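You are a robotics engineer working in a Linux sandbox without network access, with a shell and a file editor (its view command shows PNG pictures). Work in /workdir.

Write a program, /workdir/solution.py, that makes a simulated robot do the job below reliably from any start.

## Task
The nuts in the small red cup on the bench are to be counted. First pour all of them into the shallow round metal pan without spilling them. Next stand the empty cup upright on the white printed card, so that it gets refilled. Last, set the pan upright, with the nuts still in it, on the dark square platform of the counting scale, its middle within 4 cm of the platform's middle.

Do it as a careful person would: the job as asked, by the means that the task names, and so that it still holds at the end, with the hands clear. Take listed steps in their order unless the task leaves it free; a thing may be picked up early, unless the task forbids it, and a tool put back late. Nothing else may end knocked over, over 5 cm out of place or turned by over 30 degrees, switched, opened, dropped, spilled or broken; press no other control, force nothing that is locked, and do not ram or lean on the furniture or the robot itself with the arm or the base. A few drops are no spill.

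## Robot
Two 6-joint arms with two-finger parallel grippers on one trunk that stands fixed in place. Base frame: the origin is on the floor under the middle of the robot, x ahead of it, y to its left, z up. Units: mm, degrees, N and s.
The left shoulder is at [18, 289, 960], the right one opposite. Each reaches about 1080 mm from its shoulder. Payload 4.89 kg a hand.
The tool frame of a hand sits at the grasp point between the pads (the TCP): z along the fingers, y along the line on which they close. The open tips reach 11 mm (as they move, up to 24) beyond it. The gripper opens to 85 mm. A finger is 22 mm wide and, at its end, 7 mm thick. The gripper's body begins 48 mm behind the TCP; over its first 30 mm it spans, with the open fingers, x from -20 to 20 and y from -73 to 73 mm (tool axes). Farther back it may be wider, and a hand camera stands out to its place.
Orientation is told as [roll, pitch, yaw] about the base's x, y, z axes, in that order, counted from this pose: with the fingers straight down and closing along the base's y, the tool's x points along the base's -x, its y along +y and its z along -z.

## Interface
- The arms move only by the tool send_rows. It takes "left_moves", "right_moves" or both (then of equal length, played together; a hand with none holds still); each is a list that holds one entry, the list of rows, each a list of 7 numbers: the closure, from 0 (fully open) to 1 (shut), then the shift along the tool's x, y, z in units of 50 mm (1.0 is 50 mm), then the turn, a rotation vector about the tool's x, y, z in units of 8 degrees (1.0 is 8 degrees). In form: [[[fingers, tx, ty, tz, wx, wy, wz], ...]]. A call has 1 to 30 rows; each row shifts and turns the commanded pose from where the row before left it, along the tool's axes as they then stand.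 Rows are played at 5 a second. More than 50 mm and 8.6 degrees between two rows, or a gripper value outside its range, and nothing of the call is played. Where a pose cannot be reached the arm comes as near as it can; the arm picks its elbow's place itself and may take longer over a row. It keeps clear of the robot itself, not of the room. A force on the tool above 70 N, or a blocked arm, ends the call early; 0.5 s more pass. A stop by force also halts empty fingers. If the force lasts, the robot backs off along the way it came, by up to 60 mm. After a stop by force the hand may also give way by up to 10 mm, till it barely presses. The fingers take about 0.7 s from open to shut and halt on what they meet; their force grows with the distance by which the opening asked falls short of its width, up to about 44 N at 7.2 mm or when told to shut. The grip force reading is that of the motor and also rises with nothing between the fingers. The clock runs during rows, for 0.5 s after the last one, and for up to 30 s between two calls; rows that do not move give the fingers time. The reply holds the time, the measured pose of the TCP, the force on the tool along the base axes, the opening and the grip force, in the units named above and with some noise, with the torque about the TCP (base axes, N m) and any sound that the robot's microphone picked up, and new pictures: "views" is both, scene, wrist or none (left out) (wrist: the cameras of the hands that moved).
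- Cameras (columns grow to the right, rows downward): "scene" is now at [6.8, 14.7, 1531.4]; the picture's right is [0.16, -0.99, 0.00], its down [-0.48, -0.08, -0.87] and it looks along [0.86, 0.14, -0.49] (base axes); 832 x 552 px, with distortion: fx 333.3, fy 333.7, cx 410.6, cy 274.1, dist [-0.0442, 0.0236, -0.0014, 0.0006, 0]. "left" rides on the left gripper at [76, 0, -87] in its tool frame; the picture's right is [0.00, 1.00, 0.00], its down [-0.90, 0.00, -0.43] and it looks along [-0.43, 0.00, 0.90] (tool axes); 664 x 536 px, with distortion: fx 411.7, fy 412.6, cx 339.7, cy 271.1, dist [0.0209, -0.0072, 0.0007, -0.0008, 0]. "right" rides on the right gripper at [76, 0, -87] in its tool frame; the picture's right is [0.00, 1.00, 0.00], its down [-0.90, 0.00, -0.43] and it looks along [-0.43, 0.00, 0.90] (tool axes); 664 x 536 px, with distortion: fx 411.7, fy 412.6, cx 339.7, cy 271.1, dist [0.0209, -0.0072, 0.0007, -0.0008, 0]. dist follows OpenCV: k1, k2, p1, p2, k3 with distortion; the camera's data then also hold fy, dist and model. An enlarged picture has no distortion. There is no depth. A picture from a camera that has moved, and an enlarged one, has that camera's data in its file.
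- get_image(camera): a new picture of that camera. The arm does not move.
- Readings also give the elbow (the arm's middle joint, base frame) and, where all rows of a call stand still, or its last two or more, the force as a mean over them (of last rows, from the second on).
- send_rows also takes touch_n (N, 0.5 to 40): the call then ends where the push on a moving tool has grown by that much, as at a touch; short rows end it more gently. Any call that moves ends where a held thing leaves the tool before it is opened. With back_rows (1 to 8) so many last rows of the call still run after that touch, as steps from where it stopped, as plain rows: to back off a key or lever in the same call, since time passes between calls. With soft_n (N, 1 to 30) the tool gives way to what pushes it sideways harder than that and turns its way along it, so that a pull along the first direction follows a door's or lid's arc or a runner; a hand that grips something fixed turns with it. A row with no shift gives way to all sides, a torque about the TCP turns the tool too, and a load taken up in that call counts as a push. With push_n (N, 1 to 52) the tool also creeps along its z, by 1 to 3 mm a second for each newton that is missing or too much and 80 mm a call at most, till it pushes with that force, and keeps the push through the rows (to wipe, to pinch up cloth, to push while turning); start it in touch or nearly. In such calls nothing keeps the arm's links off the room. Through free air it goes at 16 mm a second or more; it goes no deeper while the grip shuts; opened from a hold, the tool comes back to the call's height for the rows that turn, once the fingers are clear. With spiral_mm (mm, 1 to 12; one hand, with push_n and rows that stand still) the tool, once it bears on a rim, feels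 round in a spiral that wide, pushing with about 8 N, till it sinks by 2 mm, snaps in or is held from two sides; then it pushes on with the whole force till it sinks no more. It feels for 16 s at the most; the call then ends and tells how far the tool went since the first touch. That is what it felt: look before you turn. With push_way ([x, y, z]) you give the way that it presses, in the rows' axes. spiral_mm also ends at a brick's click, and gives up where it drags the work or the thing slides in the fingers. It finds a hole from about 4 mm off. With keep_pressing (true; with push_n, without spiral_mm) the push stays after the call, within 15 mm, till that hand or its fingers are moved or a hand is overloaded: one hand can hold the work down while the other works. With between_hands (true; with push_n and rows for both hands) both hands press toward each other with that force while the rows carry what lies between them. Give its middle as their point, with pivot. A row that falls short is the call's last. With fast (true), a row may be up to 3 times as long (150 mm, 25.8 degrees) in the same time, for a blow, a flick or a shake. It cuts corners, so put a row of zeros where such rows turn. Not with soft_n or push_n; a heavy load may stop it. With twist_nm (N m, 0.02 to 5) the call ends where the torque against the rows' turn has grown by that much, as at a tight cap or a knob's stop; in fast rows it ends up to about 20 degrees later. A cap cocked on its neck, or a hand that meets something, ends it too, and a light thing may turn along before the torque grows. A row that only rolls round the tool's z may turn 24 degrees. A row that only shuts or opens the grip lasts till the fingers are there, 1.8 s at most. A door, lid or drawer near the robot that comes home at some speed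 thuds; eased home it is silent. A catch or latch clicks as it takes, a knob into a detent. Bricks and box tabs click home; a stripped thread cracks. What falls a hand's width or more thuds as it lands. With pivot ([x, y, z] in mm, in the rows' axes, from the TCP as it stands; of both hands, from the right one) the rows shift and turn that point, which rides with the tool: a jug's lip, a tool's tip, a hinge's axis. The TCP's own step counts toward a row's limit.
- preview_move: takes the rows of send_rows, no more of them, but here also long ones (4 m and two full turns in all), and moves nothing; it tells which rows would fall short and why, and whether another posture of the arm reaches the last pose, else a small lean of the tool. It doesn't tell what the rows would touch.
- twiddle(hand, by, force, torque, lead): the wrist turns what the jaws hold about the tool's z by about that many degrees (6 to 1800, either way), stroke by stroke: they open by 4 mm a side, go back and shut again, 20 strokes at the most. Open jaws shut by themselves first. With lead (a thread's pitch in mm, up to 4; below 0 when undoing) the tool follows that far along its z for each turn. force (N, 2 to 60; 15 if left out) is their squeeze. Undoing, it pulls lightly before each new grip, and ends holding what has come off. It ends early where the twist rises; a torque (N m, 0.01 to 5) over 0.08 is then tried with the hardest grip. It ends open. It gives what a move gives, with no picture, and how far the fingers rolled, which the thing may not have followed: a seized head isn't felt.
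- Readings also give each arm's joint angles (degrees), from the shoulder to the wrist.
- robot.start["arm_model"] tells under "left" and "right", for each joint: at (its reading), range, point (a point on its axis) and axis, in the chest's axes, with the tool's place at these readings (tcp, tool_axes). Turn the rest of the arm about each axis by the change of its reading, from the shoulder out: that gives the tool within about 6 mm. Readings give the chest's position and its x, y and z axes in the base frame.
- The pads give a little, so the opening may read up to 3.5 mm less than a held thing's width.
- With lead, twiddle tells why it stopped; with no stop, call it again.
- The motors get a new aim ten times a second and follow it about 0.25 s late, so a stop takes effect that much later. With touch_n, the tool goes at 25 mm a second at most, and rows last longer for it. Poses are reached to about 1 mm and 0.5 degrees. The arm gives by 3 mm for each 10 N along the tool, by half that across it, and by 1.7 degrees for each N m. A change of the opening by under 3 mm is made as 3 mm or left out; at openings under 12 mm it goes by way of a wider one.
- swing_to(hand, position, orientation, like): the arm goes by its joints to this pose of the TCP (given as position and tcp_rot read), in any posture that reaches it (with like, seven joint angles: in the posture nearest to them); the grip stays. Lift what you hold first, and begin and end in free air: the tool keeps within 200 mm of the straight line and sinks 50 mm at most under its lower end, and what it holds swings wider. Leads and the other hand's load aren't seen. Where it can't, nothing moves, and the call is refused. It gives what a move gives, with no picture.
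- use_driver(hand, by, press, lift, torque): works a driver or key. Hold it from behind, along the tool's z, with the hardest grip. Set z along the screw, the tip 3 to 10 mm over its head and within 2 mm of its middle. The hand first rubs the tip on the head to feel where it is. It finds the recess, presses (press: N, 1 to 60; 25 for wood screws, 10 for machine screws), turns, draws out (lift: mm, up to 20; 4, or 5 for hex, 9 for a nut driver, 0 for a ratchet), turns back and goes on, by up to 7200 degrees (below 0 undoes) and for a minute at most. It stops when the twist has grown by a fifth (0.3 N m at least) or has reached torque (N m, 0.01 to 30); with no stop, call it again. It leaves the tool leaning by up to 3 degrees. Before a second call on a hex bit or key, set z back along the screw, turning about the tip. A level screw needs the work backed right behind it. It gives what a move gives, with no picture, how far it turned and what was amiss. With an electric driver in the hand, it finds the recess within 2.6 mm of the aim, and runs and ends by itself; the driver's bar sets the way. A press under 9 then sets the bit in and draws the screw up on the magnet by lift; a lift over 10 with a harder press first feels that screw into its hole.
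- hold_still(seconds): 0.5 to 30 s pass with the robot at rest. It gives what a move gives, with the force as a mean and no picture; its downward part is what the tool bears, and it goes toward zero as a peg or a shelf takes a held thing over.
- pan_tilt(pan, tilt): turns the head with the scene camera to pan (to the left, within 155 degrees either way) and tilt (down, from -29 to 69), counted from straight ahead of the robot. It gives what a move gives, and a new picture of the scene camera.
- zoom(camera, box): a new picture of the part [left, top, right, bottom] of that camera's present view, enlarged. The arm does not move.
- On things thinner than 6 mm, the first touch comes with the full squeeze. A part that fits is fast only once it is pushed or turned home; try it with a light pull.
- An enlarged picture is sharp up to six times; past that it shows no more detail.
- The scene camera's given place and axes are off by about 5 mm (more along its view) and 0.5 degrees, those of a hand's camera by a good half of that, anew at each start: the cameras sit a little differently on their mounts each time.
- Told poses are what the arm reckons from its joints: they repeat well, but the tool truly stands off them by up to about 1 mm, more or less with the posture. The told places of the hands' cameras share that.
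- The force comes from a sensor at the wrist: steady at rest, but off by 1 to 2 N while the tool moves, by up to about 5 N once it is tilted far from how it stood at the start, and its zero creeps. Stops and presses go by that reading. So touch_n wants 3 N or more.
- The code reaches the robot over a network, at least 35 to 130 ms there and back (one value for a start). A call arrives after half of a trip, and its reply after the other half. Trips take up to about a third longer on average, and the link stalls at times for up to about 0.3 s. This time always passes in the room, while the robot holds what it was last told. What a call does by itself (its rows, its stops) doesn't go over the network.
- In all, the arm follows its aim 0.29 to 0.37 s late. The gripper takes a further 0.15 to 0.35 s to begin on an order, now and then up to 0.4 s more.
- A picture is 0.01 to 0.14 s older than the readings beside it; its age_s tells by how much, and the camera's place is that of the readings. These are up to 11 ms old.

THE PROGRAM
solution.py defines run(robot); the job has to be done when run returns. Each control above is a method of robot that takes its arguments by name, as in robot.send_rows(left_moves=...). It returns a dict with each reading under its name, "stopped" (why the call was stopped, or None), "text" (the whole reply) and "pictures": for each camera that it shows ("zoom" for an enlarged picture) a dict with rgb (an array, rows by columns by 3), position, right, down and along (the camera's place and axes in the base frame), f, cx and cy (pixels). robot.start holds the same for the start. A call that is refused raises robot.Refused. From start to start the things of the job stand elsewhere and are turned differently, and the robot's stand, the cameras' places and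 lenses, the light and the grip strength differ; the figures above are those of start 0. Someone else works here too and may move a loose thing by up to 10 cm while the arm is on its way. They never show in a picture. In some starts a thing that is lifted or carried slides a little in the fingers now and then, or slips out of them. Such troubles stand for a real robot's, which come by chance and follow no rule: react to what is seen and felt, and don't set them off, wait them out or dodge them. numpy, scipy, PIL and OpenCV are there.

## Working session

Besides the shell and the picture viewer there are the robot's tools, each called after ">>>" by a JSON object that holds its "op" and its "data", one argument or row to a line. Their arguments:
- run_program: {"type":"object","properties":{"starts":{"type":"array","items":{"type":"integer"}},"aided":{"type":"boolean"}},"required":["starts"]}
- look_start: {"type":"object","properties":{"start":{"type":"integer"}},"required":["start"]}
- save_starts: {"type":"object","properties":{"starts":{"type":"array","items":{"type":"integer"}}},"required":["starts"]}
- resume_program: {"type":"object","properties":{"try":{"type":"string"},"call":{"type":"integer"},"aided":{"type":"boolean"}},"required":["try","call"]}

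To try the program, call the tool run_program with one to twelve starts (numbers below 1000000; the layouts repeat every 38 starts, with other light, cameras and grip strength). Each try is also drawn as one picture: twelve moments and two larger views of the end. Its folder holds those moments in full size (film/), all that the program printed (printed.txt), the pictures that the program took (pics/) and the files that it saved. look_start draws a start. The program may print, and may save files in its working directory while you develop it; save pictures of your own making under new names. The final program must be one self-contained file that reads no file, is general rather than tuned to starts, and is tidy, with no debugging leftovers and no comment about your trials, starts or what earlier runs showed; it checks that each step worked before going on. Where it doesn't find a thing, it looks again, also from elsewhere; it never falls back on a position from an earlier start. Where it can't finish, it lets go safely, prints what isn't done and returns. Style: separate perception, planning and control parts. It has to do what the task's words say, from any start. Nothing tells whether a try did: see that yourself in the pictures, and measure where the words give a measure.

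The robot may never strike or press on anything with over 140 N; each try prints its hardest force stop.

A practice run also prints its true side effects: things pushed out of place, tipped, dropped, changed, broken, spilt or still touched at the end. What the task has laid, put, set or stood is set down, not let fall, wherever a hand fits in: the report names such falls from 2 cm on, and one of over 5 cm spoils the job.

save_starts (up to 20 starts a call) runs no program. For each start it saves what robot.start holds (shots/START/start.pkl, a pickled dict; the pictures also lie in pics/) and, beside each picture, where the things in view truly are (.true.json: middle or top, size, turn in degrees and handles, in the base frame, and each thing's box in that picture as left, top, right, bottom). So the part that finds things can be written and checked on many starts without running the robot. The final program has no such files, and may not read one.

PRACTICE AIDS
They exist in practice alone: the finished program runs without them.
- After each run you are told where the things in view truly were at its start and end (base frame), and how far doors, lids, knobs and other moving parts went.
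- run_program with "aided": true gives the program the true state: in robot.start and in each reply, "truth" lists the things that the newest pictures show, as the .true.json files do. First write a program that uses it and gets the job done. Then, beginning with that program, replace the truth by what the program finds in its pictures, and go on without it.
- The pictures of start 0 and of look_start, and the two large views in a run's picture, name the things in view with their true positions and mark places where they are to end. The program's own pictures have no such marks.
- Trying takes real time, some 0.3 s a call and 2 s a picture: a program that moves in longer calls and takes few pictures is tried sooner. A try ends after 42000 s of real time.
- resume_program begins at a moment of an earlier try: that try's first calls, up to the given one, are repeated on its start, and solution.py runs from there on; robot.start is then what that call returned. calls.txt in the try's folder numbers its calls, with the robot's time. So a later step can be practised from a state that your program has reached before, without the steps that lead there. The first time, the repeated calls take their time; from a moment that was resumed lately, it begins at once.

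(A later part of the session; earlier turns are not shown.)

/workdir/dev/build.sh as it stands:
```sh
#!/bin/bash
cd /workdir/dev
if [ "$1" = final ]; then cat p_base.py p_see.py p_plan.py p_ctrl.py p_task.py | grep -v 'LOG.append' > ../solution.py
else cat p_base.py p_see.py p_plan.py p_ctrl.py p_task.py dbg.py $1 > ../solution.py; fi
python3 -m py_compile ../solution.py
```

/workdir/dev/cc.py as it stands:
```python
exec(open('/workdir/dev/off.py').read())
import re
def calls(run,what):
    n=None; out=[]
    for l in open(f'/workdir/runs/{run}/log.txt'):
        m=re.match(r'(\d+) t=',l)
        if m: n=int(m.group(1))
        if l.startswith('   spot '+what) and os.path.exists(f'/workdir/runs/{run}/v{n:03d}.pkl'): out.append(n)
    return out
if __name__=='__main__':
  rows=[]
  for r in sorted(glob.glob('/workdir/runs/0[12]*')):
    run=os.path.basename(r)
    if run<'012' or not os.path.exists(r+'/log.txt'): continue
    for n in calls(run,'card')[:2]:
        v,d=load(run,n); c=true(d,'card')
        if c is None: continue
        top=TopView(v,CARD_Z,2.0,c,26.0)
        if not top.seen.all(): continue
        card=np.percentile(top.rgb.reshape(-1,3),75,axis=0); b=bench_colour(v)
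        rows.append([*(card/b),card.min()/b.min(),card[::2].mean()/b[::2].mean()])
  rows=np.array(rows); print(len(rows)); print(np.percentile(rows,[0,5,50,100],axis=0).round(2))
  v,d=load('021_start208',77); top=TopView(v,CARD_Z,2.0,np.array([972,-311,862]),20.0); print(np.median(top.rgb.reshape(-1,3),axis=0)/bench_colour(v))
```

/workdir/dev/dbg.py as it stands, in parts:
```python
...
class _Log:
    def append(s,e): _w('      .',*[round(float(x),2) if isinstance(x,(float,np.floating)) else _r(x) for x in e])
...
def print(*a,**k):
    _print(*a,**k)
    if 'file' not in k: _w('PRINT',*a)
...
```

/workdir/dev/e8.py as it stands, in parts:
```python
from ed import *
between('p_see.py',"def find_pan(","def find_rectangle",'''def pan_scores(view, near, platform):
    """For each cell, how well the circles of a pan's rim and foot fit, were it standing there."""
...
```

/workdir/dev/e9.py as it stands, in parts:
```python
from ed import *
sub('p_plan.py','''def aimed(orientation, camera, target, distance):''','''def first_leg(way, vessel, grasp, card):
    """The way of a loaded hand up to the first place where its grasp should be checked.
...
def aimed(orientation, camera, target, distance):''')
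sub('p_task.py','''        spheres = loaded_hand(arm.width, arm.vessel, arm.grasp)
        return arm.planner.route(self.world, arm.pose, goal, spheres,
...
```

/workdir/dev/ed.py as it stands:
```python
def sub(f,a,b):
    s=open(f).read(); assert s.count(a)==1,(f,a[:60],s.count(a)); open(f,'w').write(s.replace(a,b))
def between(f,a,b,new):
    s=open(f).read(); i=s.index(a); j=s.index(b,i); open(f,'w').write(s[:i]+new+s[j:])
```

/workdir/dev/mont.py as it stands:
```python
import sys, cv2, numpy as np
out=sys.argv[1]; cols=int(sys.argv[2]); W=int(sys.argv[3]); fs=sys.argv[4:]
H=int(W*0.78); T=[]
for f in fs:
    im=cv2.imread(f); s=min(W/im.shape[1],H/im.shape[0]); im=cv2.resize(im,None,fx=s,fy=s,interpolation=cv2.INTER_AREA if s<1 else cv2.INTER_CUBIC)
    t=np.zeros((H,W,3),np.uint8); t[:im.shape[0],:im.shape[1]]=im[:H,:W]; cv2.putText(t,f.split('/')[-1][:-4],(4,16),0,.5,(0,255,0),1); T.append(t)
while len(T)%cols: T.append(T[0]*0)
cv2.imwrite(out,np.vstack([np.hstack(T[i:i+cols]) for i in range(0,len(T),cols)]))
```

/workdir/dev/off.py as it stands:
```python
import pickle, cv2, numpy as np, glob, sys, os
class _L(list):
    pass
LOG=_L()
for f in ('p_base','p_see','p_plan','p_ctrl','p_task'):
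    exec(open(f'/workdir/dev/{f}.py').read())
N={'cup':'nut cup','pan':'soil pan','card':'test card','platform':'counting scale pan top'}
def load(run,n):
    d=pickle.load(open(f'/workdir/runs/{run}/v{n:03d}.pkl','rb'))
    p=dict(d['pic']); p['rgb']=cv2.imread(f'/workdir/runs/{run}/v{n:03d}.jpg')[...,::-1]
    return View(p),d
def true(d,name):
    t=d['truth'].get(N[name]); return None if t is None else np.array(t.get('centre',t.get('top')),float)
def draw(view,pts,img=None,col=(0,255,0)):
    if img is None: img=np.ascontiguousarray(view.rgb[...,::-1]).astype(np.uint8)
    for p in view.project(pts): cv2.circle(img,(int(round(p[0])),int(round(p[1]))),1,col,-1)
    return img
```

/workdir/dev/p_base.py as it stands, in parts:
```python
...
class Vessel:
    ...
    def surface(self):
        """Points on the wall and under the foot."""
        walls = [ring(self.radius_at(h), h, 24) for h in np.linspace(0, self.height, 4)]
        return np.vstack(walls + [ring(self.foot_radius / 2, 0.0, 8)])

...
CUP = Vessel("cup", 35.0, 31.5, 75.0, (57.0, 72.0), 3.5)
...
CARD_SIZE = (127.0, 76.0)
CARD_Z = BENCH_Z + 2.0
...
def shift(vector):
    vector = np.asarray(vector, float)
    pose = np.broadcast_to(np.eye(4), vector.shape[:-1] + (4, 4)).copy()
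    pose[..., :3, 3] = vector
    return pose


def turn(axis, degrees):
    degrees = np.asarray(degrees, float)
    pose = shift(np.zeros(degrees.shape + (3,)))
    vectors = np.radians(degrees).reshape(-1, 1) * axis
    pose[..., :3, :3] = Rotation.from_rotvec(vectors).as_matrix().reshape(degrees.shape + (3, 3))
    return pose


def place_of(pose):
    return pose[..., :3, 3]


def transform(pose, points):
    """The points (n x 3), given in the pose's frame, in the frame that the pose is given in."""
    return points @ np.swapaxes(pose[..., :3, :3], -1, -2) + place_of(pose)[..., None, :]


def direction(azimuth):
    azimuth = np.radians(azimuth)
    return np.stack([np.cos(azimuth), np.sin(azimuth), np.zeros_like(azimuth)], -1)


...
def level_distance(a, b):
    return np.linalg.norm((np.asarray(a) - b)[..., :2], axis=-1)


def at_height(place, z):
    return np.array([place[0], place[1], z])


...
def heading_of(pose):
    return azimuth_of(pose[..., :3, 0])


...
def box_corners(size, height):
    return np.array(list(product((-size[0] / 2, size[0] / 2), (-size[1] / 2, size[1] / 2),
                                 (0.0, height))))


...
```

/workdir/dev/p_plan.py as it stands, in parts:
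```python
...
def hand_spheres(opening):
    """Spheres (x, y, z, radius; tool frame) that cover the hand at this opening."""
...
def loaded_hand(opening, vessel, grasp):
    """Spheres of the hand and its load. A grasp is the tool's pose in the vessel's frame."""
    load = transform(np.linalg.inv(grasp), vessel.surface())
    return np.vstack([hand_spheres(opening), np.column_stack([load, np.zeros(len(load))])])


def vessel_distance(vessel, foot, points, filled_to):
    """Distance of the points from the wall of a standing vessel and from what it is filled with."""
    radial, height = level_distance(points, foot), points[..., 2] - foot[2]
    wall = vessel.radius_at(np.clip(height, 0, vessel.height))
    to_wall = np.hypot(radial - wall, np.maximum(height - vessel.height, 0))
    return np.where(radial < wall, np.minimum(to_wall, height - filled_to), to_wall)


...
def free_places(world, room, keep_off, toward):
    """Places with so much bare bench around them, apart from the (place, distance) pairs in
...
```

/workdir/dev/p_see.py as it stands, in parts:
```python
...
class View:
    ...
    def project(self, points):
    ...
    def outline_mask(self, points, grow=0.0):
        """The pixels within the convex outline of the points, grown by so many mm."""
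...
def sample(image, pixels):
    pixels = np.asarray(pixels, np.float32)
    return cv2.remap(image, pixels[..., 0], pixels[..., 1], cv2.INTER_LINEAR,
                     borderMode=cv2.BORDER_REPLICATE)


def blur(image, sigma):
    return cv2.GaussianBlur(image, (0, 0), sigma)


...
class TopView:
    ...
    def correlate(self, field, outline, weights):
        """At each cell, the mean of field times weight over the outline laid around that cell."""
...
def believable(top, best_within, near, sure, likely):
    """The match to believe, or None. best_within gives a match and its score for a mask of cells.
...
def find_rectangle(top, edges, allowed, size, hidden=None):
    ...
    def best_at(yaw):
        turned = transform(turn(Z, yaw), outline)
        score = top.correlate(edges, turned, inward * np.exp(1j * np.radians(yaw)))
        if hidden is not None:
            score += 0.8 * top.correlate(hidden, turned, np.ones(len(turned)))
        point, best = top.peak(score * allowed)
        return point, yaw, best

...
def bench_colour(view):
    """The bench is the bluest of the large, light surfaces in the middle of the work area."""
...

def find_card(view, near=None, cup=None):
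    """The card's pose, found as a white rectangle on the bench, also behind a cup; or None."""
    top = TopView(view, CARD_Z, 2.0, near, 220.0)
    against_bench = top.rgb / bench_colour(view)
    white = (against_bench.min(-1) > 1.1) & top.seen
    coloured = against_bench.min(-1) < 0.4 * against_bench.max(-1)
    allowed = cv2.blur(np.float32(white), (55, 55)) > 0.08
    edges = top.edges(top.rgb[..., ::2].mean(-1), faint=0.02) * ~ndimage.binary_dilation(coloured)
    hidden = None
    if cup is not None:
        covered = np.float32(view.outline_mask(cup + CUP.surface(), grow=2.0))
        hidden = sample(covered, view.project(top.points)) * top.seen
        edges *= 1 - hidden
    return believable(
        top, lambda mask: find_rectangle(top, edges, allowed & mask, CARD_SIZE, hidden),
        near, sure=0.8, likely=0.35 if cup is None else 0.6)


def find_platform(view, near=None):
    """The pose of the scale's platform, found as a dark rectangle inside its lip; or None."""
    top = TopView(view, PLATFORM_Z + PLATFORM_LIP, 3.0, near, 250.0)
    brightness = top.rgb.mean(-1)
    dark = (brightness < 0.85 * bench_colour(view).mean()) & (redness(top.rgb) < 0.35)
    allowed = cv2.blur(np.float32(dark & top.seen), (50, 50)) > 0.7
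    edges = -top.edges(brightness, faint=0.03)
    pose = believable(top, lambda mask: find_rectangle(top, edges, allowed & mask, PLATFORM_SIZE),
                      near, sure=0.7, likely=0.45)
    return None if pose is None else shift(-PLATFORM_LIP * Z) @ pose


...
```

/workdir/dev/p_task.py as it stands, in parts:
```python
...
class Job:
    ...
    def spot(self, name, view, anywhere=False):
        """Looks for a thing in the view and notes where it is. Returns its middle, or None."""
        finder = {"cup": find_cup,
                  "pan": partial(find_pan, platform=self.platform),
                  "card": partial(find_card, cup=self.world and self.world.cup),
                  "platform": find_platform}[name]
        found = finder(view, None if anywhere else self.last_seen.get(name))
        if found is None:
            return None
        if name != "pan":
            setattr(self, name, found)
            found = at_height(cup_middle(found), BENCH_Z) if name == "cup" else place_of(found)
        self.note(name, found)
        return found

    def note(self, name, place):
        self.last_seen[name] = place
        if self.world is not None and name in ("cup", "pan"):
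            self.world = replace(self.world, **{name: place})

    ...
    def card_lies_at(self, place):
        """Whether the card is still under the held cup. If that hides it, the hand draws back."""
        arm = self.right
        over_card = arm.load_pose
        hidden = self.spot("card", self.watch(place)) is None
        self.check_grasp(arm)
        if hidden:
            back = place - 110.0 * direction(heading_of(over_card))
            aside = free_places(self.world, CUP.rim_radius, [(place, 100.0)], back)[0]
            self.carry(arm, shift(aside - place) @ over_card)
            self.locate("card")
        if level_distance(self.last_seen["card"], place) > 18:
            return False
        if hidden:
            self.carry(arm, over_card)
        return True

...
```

```bash
cd /workdir/dev && cat > hc.py <<'EOF'
exec(open('off.py').read())
import re
cases=[]
for f in sorted(glob.glob('/workdir/runs/0[12]*/v*.pkl')):
    d=pickle.load(open(f,'rb'))
    if d['cam']=='left' and 'stand_cup_on_card' in d['where'] and d['grasp']['right'] is not None and true(d,'card') is not None:
        lp=d['tool']['right']@np.linalg.inv(d['grasp']['right'])
        if level_distance(place_of(lp),true(d,'card'))<20: cases.append((f.split('/')[-2],int(f[-7:-4])))
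pickle.dump(cases,open('/tmp/hc.pkl','wb')); print(len(cases))
rows=[]
for run,n in cases:
    v,d=load(run,n); t=at_height(true(d,'card'),CARD_Z); LOG.clear()
    r=find_card(v,t); rows.append((round(LOG[1][1],2),round(LOG[0][1],2),None if r is None else round(float(level_distance(place_of(r),t))),run))
for r in sorted(rows,key=lambda r:r[0])[:30]: print(r)
print([r[0] for r in sorted(rows,key=lambda r:r[0])[30:]])
EOF
time python hc.py
```

```text
81
(0.0, 0.41, None, '010_start13')
(-0.0, 0.5, None, '017_start3')
(0.16, 0.52, None, '015_start89')
(0.25, 0.51, None, '016_start3')
(0.27, 0.5, None, '018_start3')
(0.28, 0.58, None, '021_start201')
(0.31, 0.58, None, '022_start201')
(0.37, 0.55, None, '010_start11')
(0.37, 0.55, None, '012_start12')
(0.37, 0.5, None, '018_start24')
(0.39, 0.56, None, '010_start10')
(0.4, 0.6, None, '010_start8')
(0.4, 0.68, None, '014_start58')
(0.4, 0.52, 14, '014_start65')
(0.4, 0.56, None, '022_start218')
(0.41, 0.52, 4, '016_start24')
(0.42, 0.55, 3, '011_start21')
(0.43, 0.59, None, '014_start46')
(0.43, 0.53, 14, '015_start103')
(0.44, 0.55, 2, '010_start15')
(0.44, 0.59, None, '016_start19')
(0.45, 0.54, 1, '011_start26')
(0.45, 0.56, 2, '014_start59')
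(0.45, 0.58, 3, '019_start19')
(0.46, 0.54, 3, '011_start23')
(0.46, 0.56, 13, '022_start214')
(0.47, 0.67, None, '011_start20')
(0.47, 0.54, 13, '011_start24')
(0.47, 0.56, 5, '012_start36')
(0.47, 0.52, 8, '013_start32')
[0.47, 0.47, 0.48, 0.5, 0.5, 0.5, 0.5, 0.51, 0.51, 0.51, 0.52, 0.52, 0.52, 0.54, 0.54, 0.54, 0.54, 0.55, 0.55, 0.56, 0.57, 0.57, 0.57, 0.58, 0.58, 0.59, 0.59, 0.59, 0.59, 0.59, 0.6, 0.6, 0.6, 0.6, 0.61, 0.61, 0.61, 0.62, 0.62, 0.62, 0.62, 0.62, 0.63, 0.63, 0.63, 0.64, 0.65, 0.69, 0.69, 0.69, 0.7]
real	0m37.810s
user	0m36.618s
sys	0m0.328s
```

```bash
cd /workdir/dev && cat > e10.py <<'EOF'
from ed import *
sub('p_see.py','''def find_card(view, near=None, cup=None):
    """The card's pose, found as a white rectangle on the bench, also behind a cup; or None."""''','''def find_card(view, near=None, covers=()):
    """The card's pose, found as a white rectangle on the bench; or None.

    Each of the covers holds the points around something that may hide a part of it.
    """''')
sub('p_see.py','''    if cup is not None:
        covered = np.float32(view.outline_mask(cup + CUP.surface(), grow=2.0))
        hidden = sample(covered, view.project(top.points)) * top.seen
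''','''    if covers:
        covered = np.any([view.outline_mask(points, grow=2.0) for points in covers], axis=0)
        hidden = sample(np.float32(covered), view.project(top.points)) * top.seen
''')
sub('p_see.py','likely=0.35 if cup is None else 0.6)','likely=0.6 if covers else 0.35)')
EOF
python e10.py && cat > hc2.py <<'EOF'
exec(open('off.py').read())
from multiprocessing import Pool
cases=pickle.load(open('/tmp/hc.pkl','rb'))
def covers(d):
    tool,g=d['tool']['right'],d['grasp']['right']
    sp=hand_spheres(66.)
    ball=np.vstack([np.eye(3),-np.eye(3)])
    pts=(sp[:,None,:3]+sp[:,None,3:]*ball).reshape(-1,3)
    return [transform(tool@np.linalg.inv(g),CUP.surface()),transform(tool,pts)]
def one(c):
    cv2.setNumThreads(1)
    run,n=c; v,d=load(run,n); t=at_height(true(d,'card'),CARD_Z); cov=covers(d); LOG.clear()
    r=find_card(v,t,cov); a=(round(LOG[1][1],2),round(LOG[0][1],2),None if r is None else round(float(level_distance(place_of(r),t))))
    tt=d['truth'][N['card']]; key=[k for k in tt if 'turn' in k or 'yaw' in k][0]
    m=v.outline_mask(transform(shift(t)@turn(Z,tt[key]),box_corners(CARD_SIZE,0.)),grow=6)
    b=bench_colour(v); keep=v.rgb.copy()
    v.rgb[m&((v.rgb/b).min(-1)>0.8)]=b; LOG.clear()
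    r=find_card(v,t,cov); e=(round(LOG[1][1],2),round(LOG[0][1],2),None if r is None else round(float(level_distance(place_of(r),t))))
    im=np.ascontiguousarray(keep[...,::-1]).astype(np.uint8)
    mk=np.any([v.outline_mask(p,2.) for p in cov],0); cv2.drawContours(im,cv2.findContours(np.uint8(mk),0,1)[0],-1,(0,255,0),1)
    cv2.imwrite(f'/tmp/hc_{run}_{n}.png',im[120:420,150:500])
    return a,e,run,n
with Pool(6) as p: rows=p.map(one,cases)
rows.sort(key=lambda r:r[0][0])
for r in rows[:14]: print(r)
print('true',[(r[0][0],r[0][2]) for r in rows[14:]])
print('gone',sorted([r[1] for r in rows],key=lambda e:-e[0])[:40])
os.system('python mont.py /tmp/m.png 4 420 '+' '.join(f'/tmp/hc_{r[2]}_{r[3]}.png' for r in rows[:8]))
EOF
time python hc2.py
```

```text
((0.0, 0.62, None), (0.0, 0.62, None), '010_start13', 54)
((0.0, 0.8, 129), (0.0, 0.8, 129), '017_start3', 64)
((0.58, 0.63, None), (0.0, 0.53, None), '014_start65', 56)
((0.59, 0.62, None), (0.0, 0.53, None), '015_start103', 55)
((0.6, 0.62, 13), (0.0, 0.48, None), '015_start89', 57)
((0.6, 0.8, 138), (0.0, 0.8, 138), '016_start3', 112)
((0.63, 0.8, 132), (0.0, 0.8, 132), '018_start3', 119)
((0.72, 0.8, 128), (0.0, 0.8, 128), '022_start218', 57)
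((0.79, 0.82, 7), (0.0, 0.82, 138), '018_start34', 117)
((0.8, 0.82, 6), (0.0, 0.82, 135), '017_start34', 62)
((0.81, 0.82, 5), (0.0, 0.82, 137), '013_start34', 54)
((0.83, 0.83, 3), (0.49, 0.8, 138), '010_start10', 53)
((0.83, 0.83, 5), (0.37, 0.8, 140), '010_start14', 56)
((0.83, 0.83, 2), (0.39, 0.59, None), '010_start15', 57)
true [(0.83, 4), (0.83, 4), (0.83, 4), (0.84, 4), (0.84, 5), (0.85, 2), (0.85, 4), (0.85, 2), (0.85, 6), (0.85, 1), (0.85, 1), (0.86, 4), (0.86, 2), (0.86, 2), (0.86, 1), (0.86, 3), (0.86, 5), (0.86, 3), (0.86, 5), (0.86, 2), (0.86, 1), (0.86, 1), (0.86, 7), (0.86, 0), (0.86, 6), (0.86, 4), (0.87, 4), (0.87, 4), (0.87, 3), (0.87, 4), (0.87, 7), (0.88, 4), (0.88, 8), (0.88, 2), (0.88, 3), (0.88, 2), (0.88, 5), (0.88, 3), (0.88, 0), (0.88, 8), (0.88, 3), (0.88, 6), (0.89, 2), (0.89, 5), (0.89, 1), (0.89, 7), (0.89, 4), (0.89, 6), (0.89, 3), (0.89, 3), (0.89, 2), (0.89, 2), (0.89, 2), (0.89, 3), (0.89, 3), (0.89, 2), (0.9, 3), (0.9, 3), (0.9, 3), (0.9, 3), (0.9, 5), (0.9, 4), (0.9, 8), (0.9, 4), (0.9, 4), (0.9, 4), (0.91, 3)]
gone [(0.53, 0.63, None), (0.5, 0.8, 138), (0.49, 0.8, 138), (0.49, 0.68, None), (0.49, 0.71, None), (0.48, 0.72, None), (0.48, 0.8, 139), (0.46, 0.69, None), (0.45, 0.71, None), (0.45, 0.8, 139), (0.44, 0.61, None), (0.43, 0.68, None), (0.42, 0.71, None), (0.42, 0.57, None), (0.41, 0.59, None), (0.41, 0.54, None), (0.4, 0.8, 138), (0.39, 0.59, None), (0.39, 0.8, 122), (0.38, 0.61, None), (0.38, 0.81, 114), (0.38, 0.8, 140), (0.37, 0.8, 140), (0.37, 0.57, None), (0.37, 0.8, 140), (0.37, 0.63, None), (0.36, 0.8, 138), (0.35, 0.8, 138), (0.33, 0.65, None), (0.33, 0.57, None), (0.33, 0.8, 137), (0.32, 0.59, None), (0.0, 0.62, None), (0.0, 0.8, 129), (0.0, 0.53, None), (0.0, 0.53, None), (0.0, 0.48, None), (0.0, 0.8, 138), (0.0, 0.8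, 132), (0.0, 0.8, 128)]
real	1m7.439s
user	2m12.734s
sys	0m0.915s
```

View /tmp/m.png

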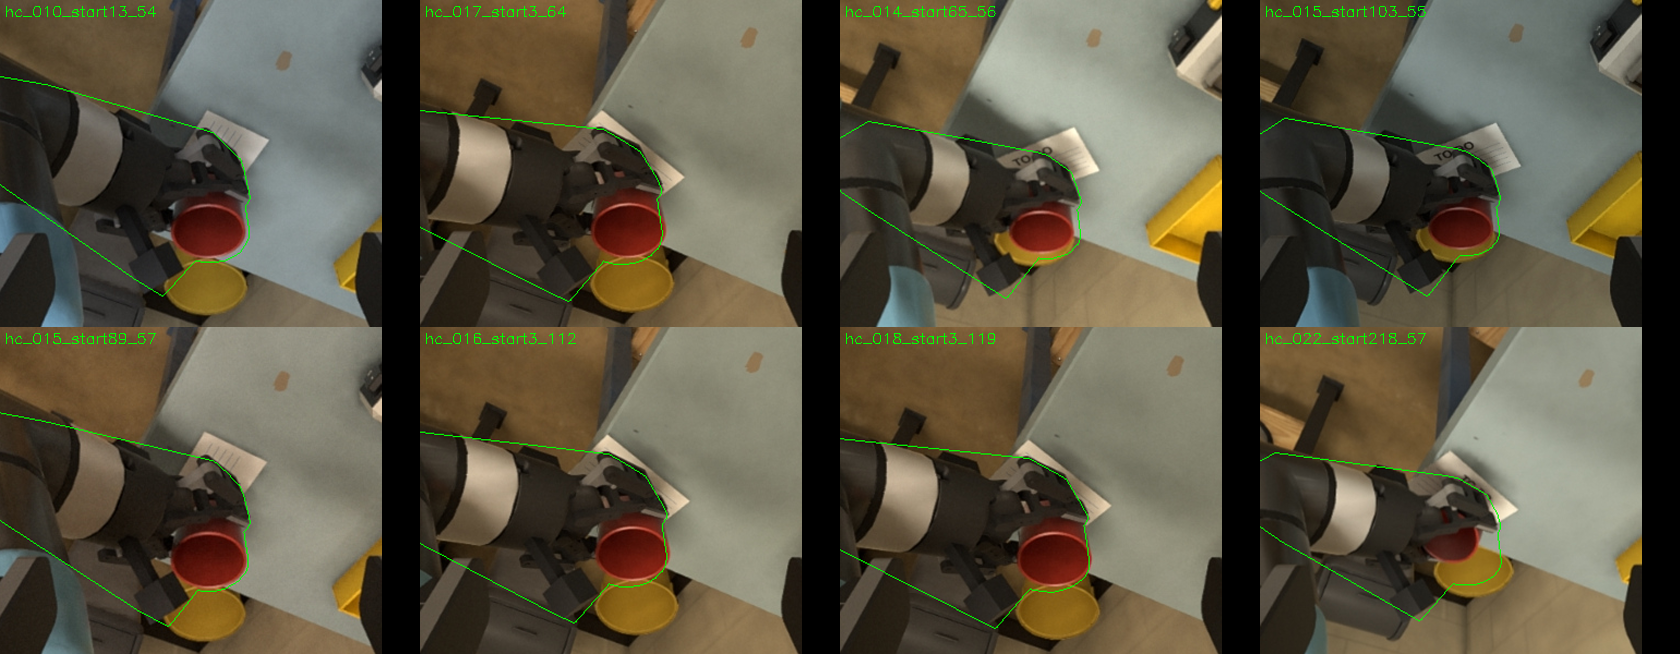

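```bash
cd /workdir/dev && cat > e11.py <<'EOF'
from ed import *
between('p_see.py','''    white = (against_bench.min(-1) > 1.1) & top.seen''','''def find_platform(view''','''    coloured = against_bench.min(-1) < 0.4 * against_bench.max(-1)
    covered = np.zeros(view.rgb.shape[:2], np.float32)
    for points in covers:
        covered[view.outline_mask(points, grow=2.0)] = 1.0
    hidden = sample(covered, view.project(top.points)) * top.seen
    white = (against_bench.min(-1) > 1.1) & top.seen
    allowed = cv2.blur(white * (1 - hidden), (55, 55)) > (0.03 if covers else 0.08)
    edges = top.edges(top.rgb[..., ::2].mean(-1), faint=0.02) * ~ndimage.binary_dilation(coloured)
    search = partial(find_rectangle, top, edges * (1 - hidden), size=CARD_SIZE,
                     hidden=hidden if covers else None)
    return believable(top, lambda mask: search(allowed & mask), near,
                      sure=0.8, likely=0.6 if covers else 0.35)


''')
EOF
python e11.py && time python hc2.py
```

```text
((0.79, 0.79, 7), (0.0, 0.6, None), '018_start34', 117)
((0.8, 0.8, 6), (0.0, 0.63, None), '017_start34', 62)
((0.81, 0.81, 5), (0.0, 0.62, None), '013_start34', 54)
((0.83, 0.83, 3), (0.62, 0.62, 1), '010_start10', 53)
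((0.83, 0.83, 5), (0.55, 0.59, None), '010_start14', 56)
((0.83, 0.83, 2), (0.49, 0.66, None), '010_start15', 57)
((0.83, 0.83, 4), (0.53, 0.74, None), '010_start4', 70)
((0.83, 0.83, 4), (0.0, 0.73, None), '021_start201', 57)
((0.83, 0.83, 4), (0.0, 0.75, None), '022_start201', 57)
((0.84, 0.84, 2), (0.0, 0.69, None), '010_start13', 54)
((0.84, 0.84, 4), (0.47, 0.8, None), '011_start23', 53)
((0.84, 0.84, 5), (0.53, 0.71, None), '012_start12', 87)
((0.85, 0.85, 2), (0.52, 0.8, None), '011_start21', 66)
((0.85, 0.85, 4), (0.34, 0.65, None), '011_start22', 53)
true [(0.85, 2), (0.85, 6), (0.85, 3), (0.85, 1), (0.85, 1), (0.86, 4), (0.86, 2), (0.86, 2), (0.86, 1), (0.86, 5), (0.86, 3), (0.86, 5), (0.86, 2), (0.86, 1), (0.86, 4), (0.86, 4), (0.86, 1), (0.86, 7), (0.86, 0), (0.86, 6), (0.86, 4), (0.87, 4), (0.87, 4), (0.87, 4), (0.87, 3), (0.87, 3), (0.87, 4), (0.87, 3), (0.87, 7), (0.87, 2), (0.88, 4), (0.88, 6), (0.88, 2), (0.88, 3), (0.88, 2), (0.88, 5), (0.88, 3), (0.88, 0), (0.88, 3), (0.88, 8), (0.88, 3), (0.88, 6), (0.89, 2), (0.89, 5), (0.89, 1), (0.89, 7), (0.89, 4), (0.89, 6), (0.89, 3), (0.89, 3), (0.89, 2), (0.89, 2), (0.89, 2), (0.89, 3), (0.89, 3), (0.89, 2), (0.9, 3), (0.9, 3), (0.9, 3), (0.9, 3), (0.9, 5), (0.9, 4), (0.9, 8), (0.9, 4), (0.9, 4), (0.9, 4), (0.91, 3)]
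gone [(0.64, 0.64, 6), (0.62, 0.62, 1), (0.61, 0.8, 74), (0.57, 0.8, 59), (0.57, 0.8, None), (0.57, 0.63, None), (0.57, 0.67, None), (0.57, 0.66, None), (0.56, 0.8, 81), (0.55, 0.59, None), (0.53, 0.74, None), (0.53, 0.71, None), (0.53, 0.74, None), (0.53, 0.68, None), (0.53, 0.8, 77), (0.53, 0.8, 89), (0.53, 0.59, None), (0.53, 0.63, None), (0.52, 0.8, None), (0.52, 0.56, None), (0.52, 0.71, None), (0.51, 0.57, None), (0.51, 0.6, None), (0.5, 0.79, None), (0.5, 0.67, None), (0.49, 0.66, None), (0.49, 0.77, None), (0.49, 0.55, None), (0.49, 0.58, None), (0.49, 0.63, None), (0.48, 0.73, None), (0.48, 0.54, None), (0.48, 0.62, None), (0.48, 0.8, None), (0.47, 0.8, None), (0.47, 0.53, None), (0.47, 0.57, None), (0.47, 0.58, None), (0.45, 0.8, 111), (0.42, 0.8, 79)]
real	1m16.548s
user	2m30.341s
sys	0m1.020s
```

```bash
cd /workdir/dev && cat > e12.py <<'EOF'
from ed import *
sub('p_see.py','score += 0.8 * top.correlate(hidden','score += 0.75 * top.correlate(hidden')
sub('p_plan.py','''def vessel_distance(vessel''','''def points_around(spheres):
    """The outermost points of the spheres along each axis."""
    axes = np.vstack([np.eye(3), -np.eye(3)])
    return (spheres[:, None, :3] + spheres[:, None, 3:] * axes).reshape(-1, 3)


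def vessel_distance(vessel''')
sub('p_task.py','partial(find_card, cup=self.world and self.world.cup)','partial(find_card, covers=self.card_covers())')
sub('p_task.py','''    def note(self, name, place):''','''    def card_covers(self):
        """Points around what may hide the card: the cup, with the right hand if that holds it."""
        arm = self.right
        if arm.grasp is not None:
            return [transform(arm.pose, points_around(loaded_hand(arm.width, CUP, arm.grasp)))]
        if self.world is not None and self.world.cup is not None:
            return [self.world.cup + CUP.surface()]
        return []

    def note(self, name, place):''')
sub('p_task.py','''            back = place - 110.0 * direction(heading_of(over_card))
            aside = free_places(self.world, CUP.rim_radius, [(place, 100.0)], back)[0]
''','''            back = place - 130.0 * direction(heading_of(over_card))
            aside = free_places(self.world, CUP.rim_radius, [(place, 125.0)], back)[0]
''')
sub('hc2.py','''    return [transform(tool@np.linalg.inv(g),CUP.surface()),transform(tool,pts)]''','''    return [transform(tool,points_around(loaded_hand(66.,CUP,g)))]''')
EOF
python e12.py && python hc2.py | cut -c1-900; cat cc2.py; cat ly.py | head -30
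```

```text
((0.76, 0.76, 7), (0.0, 0.61, None), '018_start34', 117)
((0.77, 0.77, 6), (0.0, 0.66, None), '017_start34', 62)
((0.78, 0.78, 6), (0.0, 0.65, None), '013_start34', 54)
((0.8, 0.8, 4), (0.0, 0.75, None), '021_start201', 57)
((0.8, 0.8, 4), (0.0, 0.75, None), '022_start201', 57)
((0.81, 0.81, 2), (0.6, 0.6, 0), '010_start10', 53)
((0.81, 0.81, 2), (0.0, 0.7, None), '010_start13', 54)
((0.81, 0.81, 5), (0.52, 0.57, None), '010_start14', 56)
((0.81, 0.81, 2), (0.47, 0.62, None), '010_start15', 57)
((0.81, 0.81, 4), (0.51, 0.75, None), '010_start4', 70)
((0.82, 0.82, 2), (0.49, 0.75, None), '011_start21', 66)
((0.82, 0.82, 4), (0.44, 0.75, None), '011_start23', 53)
((0.82, 0.82, 2), (0.0, 0.65, None), '011_start24', 53)
((0.82, 0.82, 4), (0.5, 0.67, None), '012_start12', 87)
true [(0.82, 5), (0.82, 3), (0.82, 1), (0.82, 1), (0.83, 4), (0.83, 2), (0.83, 2), (0.83, 3), (0.83, 6), (0.83, 5), (0.83, 2), (0.83, 1), (0.83, 1), (0.83, 6), (0.84, 1), (0.84, 4), (0.84, 4), (0.84, 3), (0.84, 3), (0.84, 7), (0.84, 0), (0.84, 2), (0.84, 4), (0.85, 4), (0.85, 3), (0.85, 3), (0.85, 3), (0.85, 3), (0.85, 4), (0.85, 3), (0.85, 7), (0.85, 6), (0.86, 6), (0.86, 2), (0.86, 2), (0.86, 5), (0.86, 0), (0.86, 4), (0.86, 8), (0.86, 3), (0.87, 2), (0.87, 4), (0.87, 5), (0.87, 3), (0.87, 7), (0.87, 4), (0.87, 6), (0.87, 3), (0.87, 3), (0.87, 2), (0.87, 2), (0.87, 2), (0.87, 3), (0.87, 3), (0.87, 2), (0.88, 3), (0.88, 3), (0.88, 1), (0.88, 3), (0.88, 3), (0.88, 8), (0.88, 4), (0.88, 4), (0.89, 3), (0.89, 5), (0.89, 4), (0.89, 3)]
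gone [(0.62, 0.62, 6), (0.6, 0.6, 0), (0.58, 0.75, None), (0.55, 0.75, None), (0.55, 0.64, None), (0.55, 0.66, None), (0.54, 0.75, None), (0.54, 0.61, None), (0.53, 0.75, None), (0.52, 0.57, None), (0.51, 0.75, None), (0.51, 0.72, None), (0.51, 0.56, None), (0.51, 0.61, None), (0.5, 0.67, None), (0.5, 0.66, None), (0.5, 0.75, None), (0.5, 0.68, None), (0.5, 0.54, None), (0.5, 0.75, None), (0.49, 0.75, None), (0.49, 0.56, None), (0.49, 0.58, None), (0.49, 0.65, None), (0.47, 0.62, None), (0.47, 0.74, None), (0.47, 0.56, None), (0.47, 0.61, None), (0.46, 0.74, None), (0.46, 0.55, None), (0.46, 0.53, None), (0.46, 0.6, None), (0.46, 0.75, None), (0.45, 0.7, None), (0.45, 0.51, None), (0.45, 0.57, None), (0.45, 0.56, None), (0.44, 0.75, None), (0.42, 0.75, None), (0.39, 0.75, None)]
exec(open('/workdir/dev/cc.py').read().split("if __name__")[0])
from multiprocessing import Pool
cv2.setNumThreads(1)
def do(run):
    out=[]
    for n in calls(run,'card')[:8]:
        v,d=load(run,n); c=true(d,'card')
        if c is None: continue
        near=None if d['cam']=='zoom' else at_height(c,CARD_Z)+np.random.default_rng(n).uniform(-5,5,3)*[1,1,0]
        held=d['grasp']['right'] is not None
        cup=None if held or 'survey' in d['where'] else at_height(true(d,'cup'),BENCH_Z)
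        if cup is not None:
            p=find_cup(v,cup); cup=cup if p is None else place_of(p)
        LOG.clear(); p=find_card(v,near,cup)
        L=[round(float(e[1]),2) for e in LOG]
        q=find_card(v,None,cup) if near is not None and v.size[0]<700 else p
        out.append((run,n,d['cam'],'held' if held else 'cup' if cup is not None else 'free',L,None if p is None else round(float(level_distance(place_of(p),c))),None if q is None else round(float(level_distance(place_of(q),c)))))
    return out
runs=[os.path.basename(r) for r in sorted(glob.glob('/workdir/runs/0[12]*')) if os.path.basename(r)>='012' and os.path.exists(r+'/log.txt') and os.path.basename(r)[:3]!='019']
with Pool(2) as P: R=[x for o in P.map(do,runs) for x in o]
pickle.dump(R,open(sys.argv[1],'wb'))
for kind in('free','held','cup'):
    S=[r for r in R if r[3]==kind]
    print(kind,len(S),'none',sum(r[5] is None for r in S),'wrong',[(r[0],r[1],r[4],r[5]) for r in S if r[5] is not None and r[5]>(35 if r[2]=='zoom' else 13)],'wrong anywhere',[(r[0],r[1],r[6]) for r in S if r[6] is not None and r[6]>35])
    print('   last score pct',np.percentile([r[4][-1] for r in S],[0,5,25,50,100]))
exec(open('/workdir/dev/off.py').read())
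import time, re
from multiprocessing import Pool
cv2.setNumThreads(1)
def do(run):
    out=[]; n=None; calls=[]
    for l in open(f'/workdir/runs/{run}/log.txt'):
        m=re.match(r'(\d+) t=',l)
        if m: n=int(m.group(1))
        if l.startswith('   spot cup'): calls.append(n)
    for n in calls[:40]:
        if not os.path.exists(f'/workdir/runs/{run}/v{n:03d}.pkl'): continue
        v,d=load(run,n); t=d['truth'].get('nut cup')
        if t is None: continue
        c=np.array(t['centre']); LOG.clear()
        p=find_cup(v,d['seen'].get('cup') if d['cam']!='zoom' else None)
        L=dict((e[0],round(float(e[-1]),2)) for e in LOG)
        out.append((run,n,d['cam'],t['tilt'],L,None if p is None else round(float(tilt_of(p))),None if p is None else (cup_middle(p)-c).round(1).tolist()))
    return out
runs=[os.path.basename(r) for a in sys.argv[1:] for r in sorted(glob.glob(f'/workdir/runs/{a}'))]
with Pool(8) as P: R=[x for o in P.map(do,runs) for x in o]
print(len(R),'views')
for r in R:
    if r[3]>45 or 'lying' in r[4] or r[5]!=0: print(*r)
```

```bash
cd /workdir/dev && sed -e "s/find_card(v,near,cup)/find_card(v,near,cov)/; s/find_card(v,None,cup)/find_card(v,None,cov)/" -e "s/        LOG.clear(); p=find_card/        cov=[transform(d['tool']['right'],points_around(loaded_hand(66.,CUP,d['grasp']['right'])))] if held else [] if cup is None else [cup+CUP.surface()]\n        LOG.clear(); p=find_card/" cc2.py > cc3.py && time python cc3.py /tmp/cc3.pkl | cut -c1-700
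```

```text
free 59 none 0 wrong [] wrong anywhere []
   last score pct [0.82 0.9  0.98 0.98 0.99]
held 76 none 4 wrong [] wrong anywhere []
   last score pct [0.    0.57  0.83  0.855 0.98 ]
cup 148 none 0 wrong [] wrong anywhere []
   last score pct [0.74 0.78 0.84 0.88 0.99]
real	6m24.480s
user	11m29.440s
sys	0m4.538s
```

```bash
cd /workdir/dev && python -c "
import pickle
R=pickle.load(open('/tmp/cc3.pkl','rb'))
for r in R:
    if r[5] is None or r[4][-1]<0.75: print(r)
"; sed -i 's/likely=0.6 if covers else 0.35/likely=0.64 if covers else 0.35/' p_see.py; cat fake.py | head -30; echo ----; cat fake2.py | head -30
```

```text
('016_start19', 63, 'left', 'held', [0.75, 0.0], None, None)
('016_start3', 81, 'left', 'held', [0.58, -0.0], None, None)
('017_start24', 56, 'left', 'held', [0.75, 0.0], None, None)
('017_start34', 56, 'left', 'held', [0.74, 0.0], None, None)
('021_start208', 90, 'left', 'cup', [0.74, 0.74], 7, None)
('021_start208', 92, 'left', 'cup', [0.74, 0.74], 7, None)
('021_start208', 116, 'left', 'cup', [0.74, 0.74], 7, None)

_rng=np.random.default_rng()
def _off(lo=50,hi=100):
    return _rng.uniform(lo,hi)*direction(_rng.uniform(0,360))
def _valid(job,p,room):
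    w=job.world; i=np.round(w.index(p)[:2]).astype(int); return w.free[i[0],i[1]]>room
def _shifted(job,name,room,other=None):
    for _ in range(500):
        p=job.last_seen[name]+_off()
        if _valid(job,p,room) and (other is None or level_distance(p,job.last_seen[other])>130): return p
    return job.last_seen[name]
_sv=Job.survey
def _fsv(self):
    _sv(self)
    p=_shifted(self,'cup',50,'pan'); _w('FAKE cup',_r(p-self.last_seen['cup'])); self.note('cup',p)
    p=_shifted(self,'card',45); _w('FAKE card',_r(p-self.last_seen['card'])); self.card=shift(p-self.last_seen['card'])@self.card; self.note('card',p)
Job.survey=_fsv
_lc=Job.locate; _once=[]
def _flc(self,name):
    r=_lc(self,name)
    if name=='pan' and self.right.grasp is not None and not _once:
        _once.append(1); p=_shifted(self,'pan',80); _w('FAKE pan',_r(p-r)); self.note('pan',p); return p
    return r
Job.locate=_flc
----

_rng=np.random.default_rng()
def _off(lo=50,hi=100):
    return _rng.uniform(lo,hi)*direction(_rng.uniform(0,360))
def _valid(job,p,room):
    w=job.world; i=np.round(w.index(p)[:2]).astype(int); return w.free[i[0],i[1]]>room
def _shifted(job,name,room,other=None):
    for _ in range(500):
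        p=job.last_seen[name]+_off()
        if _valid(job,p,room) and (other is None or level_distance(p,job.last_seen[other])>130): return p
    return job.last_seen[name]
_sv=Job.survey
def _fsv(self):
    _sv(self)
    p=_shifted(self,'card',45); _w('FAKE card',_r(p-self.last_seen['card'])); self.card=shift(p-self.last_seen['card'])@self.card; self.note('card',p)
Job.survey=_fsv
```

```bash
cd /workdir && dev/build.sh && grep -c . solution.py
```

```text
1612
```

>>> {"op": "run_program", "data": {
  "starts": [230,227,228],
  "aided": true
}}

```text
start 230: the program ran to its end; ended at 219 s after 134 calls; force stops 0; side effects: none; picture: runs/024_start230/film.png
truly, at the start (base frame, mm): nut cup middle [583.0, -5.0, 898.0], turned -104.0 degrees; soil pan middle [613.0, 194.0, 885.0], turned -105.0 degrees; test card middle [754.0, -286.0, 861.0], turned -17.0 degrees; counting scale pan top top [820.0, -30.0, 932.0], turned -90.0 degrees; counting scale switch middle [693.0, -125.0, 896.0], turned to -0.0 degrees (shut 0.0, open 24.0); counting scale tare key middle [694.0, -80.0, 900.0], slid to -0.0 (shut 0.0, open 3.0)
truly, at the end (base frame, mm): nut cup middle [752.0, -285.0, 900.0], turned -98.0 degrees; soil pan middle [817.0, -28.0, 957.0], turned -105.0 degrees; test card middle [754.0, -286.0, 861.0], turned -17.0 degrees; counting scale pan top top [820.0, -30.0, 931.0], turned -90.0 degrees; counting scale switch middle [693.0, -125.0, 896.0], turned to -0.0 degrees (shut 0.0, open 24.0)
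truly, parts that move: counting scale switch turns from 0 (shut) to 24 (open) degrees: -0 at the start, -0 to -0 on the way, -0 at the end; counting scale tare key slides from 0 (shut) to 3 (open) mm: -0 at the start, -0 to -0 on the way, -0 at the end; counting scale pan slides from -1 (shut) to 7 (open) mm: 0 at the start, 0 to 0.5 on the way, 0.5 at the end; label printer print key slides from 0 (shut) to 3 (open) mm: -0 at the start, -0 to -0 on the way, -0 at the end; label printer lid turns from 0 (shut) to 100 (open) degrees: -0 at the start, -0 to -0 on the way, -0 at the end
Trying to stand the cup on the card: the cup has slid in the fingers.
Done: the nuts are in the pan, the cup is on the card, the pan is on the scale.

start 227: the program ran to its end; ended at 165 s after 98 calls; force stops 0; side effects: none; picture: runs/024_start227/film.png
truly, at the start (base frame, mm): nut cup middle [651.0, -231.0, 898.0], turned -3.0 degrees; soil pan middle [735.0, 215.0, 885.0], turned -86.0 degrees; test card middle [766.0, -360.0, 861.0], turned 89.0 degrees; counting scale pan top top [870.0, -30.0, 932.0], turned -90.0 degrees
truly, at the end (base frame, mm): nut cup middle [768.0, -360.0, 900.0], turned 11.0 degrees; soil pan middle [868.0, -27.0, 957.0], turned -86.0 degrees; test card middle [766.0, -360.0, 861.0], turned 89.0 degrees; counting scale pan top top [870.0, -30.0, 931.0], turned -90.0 degrees; counting scale switch middle [743.0, -125.0, 896.0], turned to -0.0 degrees (shut 0.0, open 24.0)
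truly, parts that move: counting scale switch turns from 0 (shut) to 24 (open) degrees: -0 at the start, -0 to -0 on the way, -0 at the end; counting scale tare key slides from 0 (shut) to 3 (open) mm: -0 at the start, -0 to -0 on the way, -0 at the end; counting scale pan slides from -1 (shut) to 7 (open) mm: 0 at the start, 0 to 0.5 on the way, 0.5 at the end; label printer print key slides from 0 (shut) to 3 (open) mm: -0 at the start, -0 to -0 on the way, -0 at the end; label printer lid turns from 0 (shut) to 100 (open) degrees: -0 at the start, -0 to -0 on the way, -0 at the end; reflow oven start key slides from 0 (shut) to 3 (open) mm: -0 at the start, -0 to -0 on the way, -0 at the end
Done: the nuts are in the pan, the cup is on the card, the pan is on the scale.

start 228: the program ran to its end; ended at 181 s after 117 calls; force stops 0; side effects: none; picture: runs/024_start228/film.png
truly, at the start (base frame, mm): nut cup middle [661.0, -30.0, 898.0], turned 127.0 degrees; soil pan middle [829.0, 220.0, 885.0], turned 96.0 degrees; test card middle [764.0, -324.0, 861.0], turned -156.0 degrees; counting scale pan top top [870.0, -30.0, 932.0], turned -90.0 degrees; counting scale switch middle [743.0, -125.0, 896.0], turned to -0.0 degrees (shut 0.0, open 24.0); counting scale tare key middle [744.0, -80.0, 900.0], slid to -0.0 (shut 0.0, open 3.0)
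truly, at the end (base frame, mm): nut cup middle [763.0, -320.0, 900.0], turned 117.0 degrees; soil pan middle [867.0, -27.0, 957.0], turned 96.0 degrees; test card middle [764.0, -324.0, 861.0], turned -156.0 degrees; counting scale pan top top [870.0, -30.0, 931.0], turned -90.0 degrees; counting scale switch middle [743.0, -125.0, 896.0], turned to -0.0 degrees (shut 0.0, open 24.0)
truly, parts that move: counting scale switch turns from 0 (shut) to 24 (open) degrees: -0 at the start, -0 to -0 on the way, -0 at the end; counting scale tare key slides from 0 (shut) to 3 (open) mm: -0 at the start, -0 to -0 on the way, -0 at the end; counting scale pan slides from -1 (shut) to 7 (open) mm: 0 at the start, 0 to 0.5 on the way, 0.5 at the end; label printer print key slides from 0 (shut) to 3 (open) mm: -0 at the start, -0 to -0 on the way, -0 at the end; label printer lid turns from 0 (shut) to 100 (open) degrees: -0 at the start, -0 to -0 on the way, -0 at the end; reflow oven start key slides from 0 (shut) to 3 (open) mm: -0 at the start, -0 to -0 on the way, -0 at the end
Done: the nuts are in the pan, the cup is on the card, the pan is on the scale.
```

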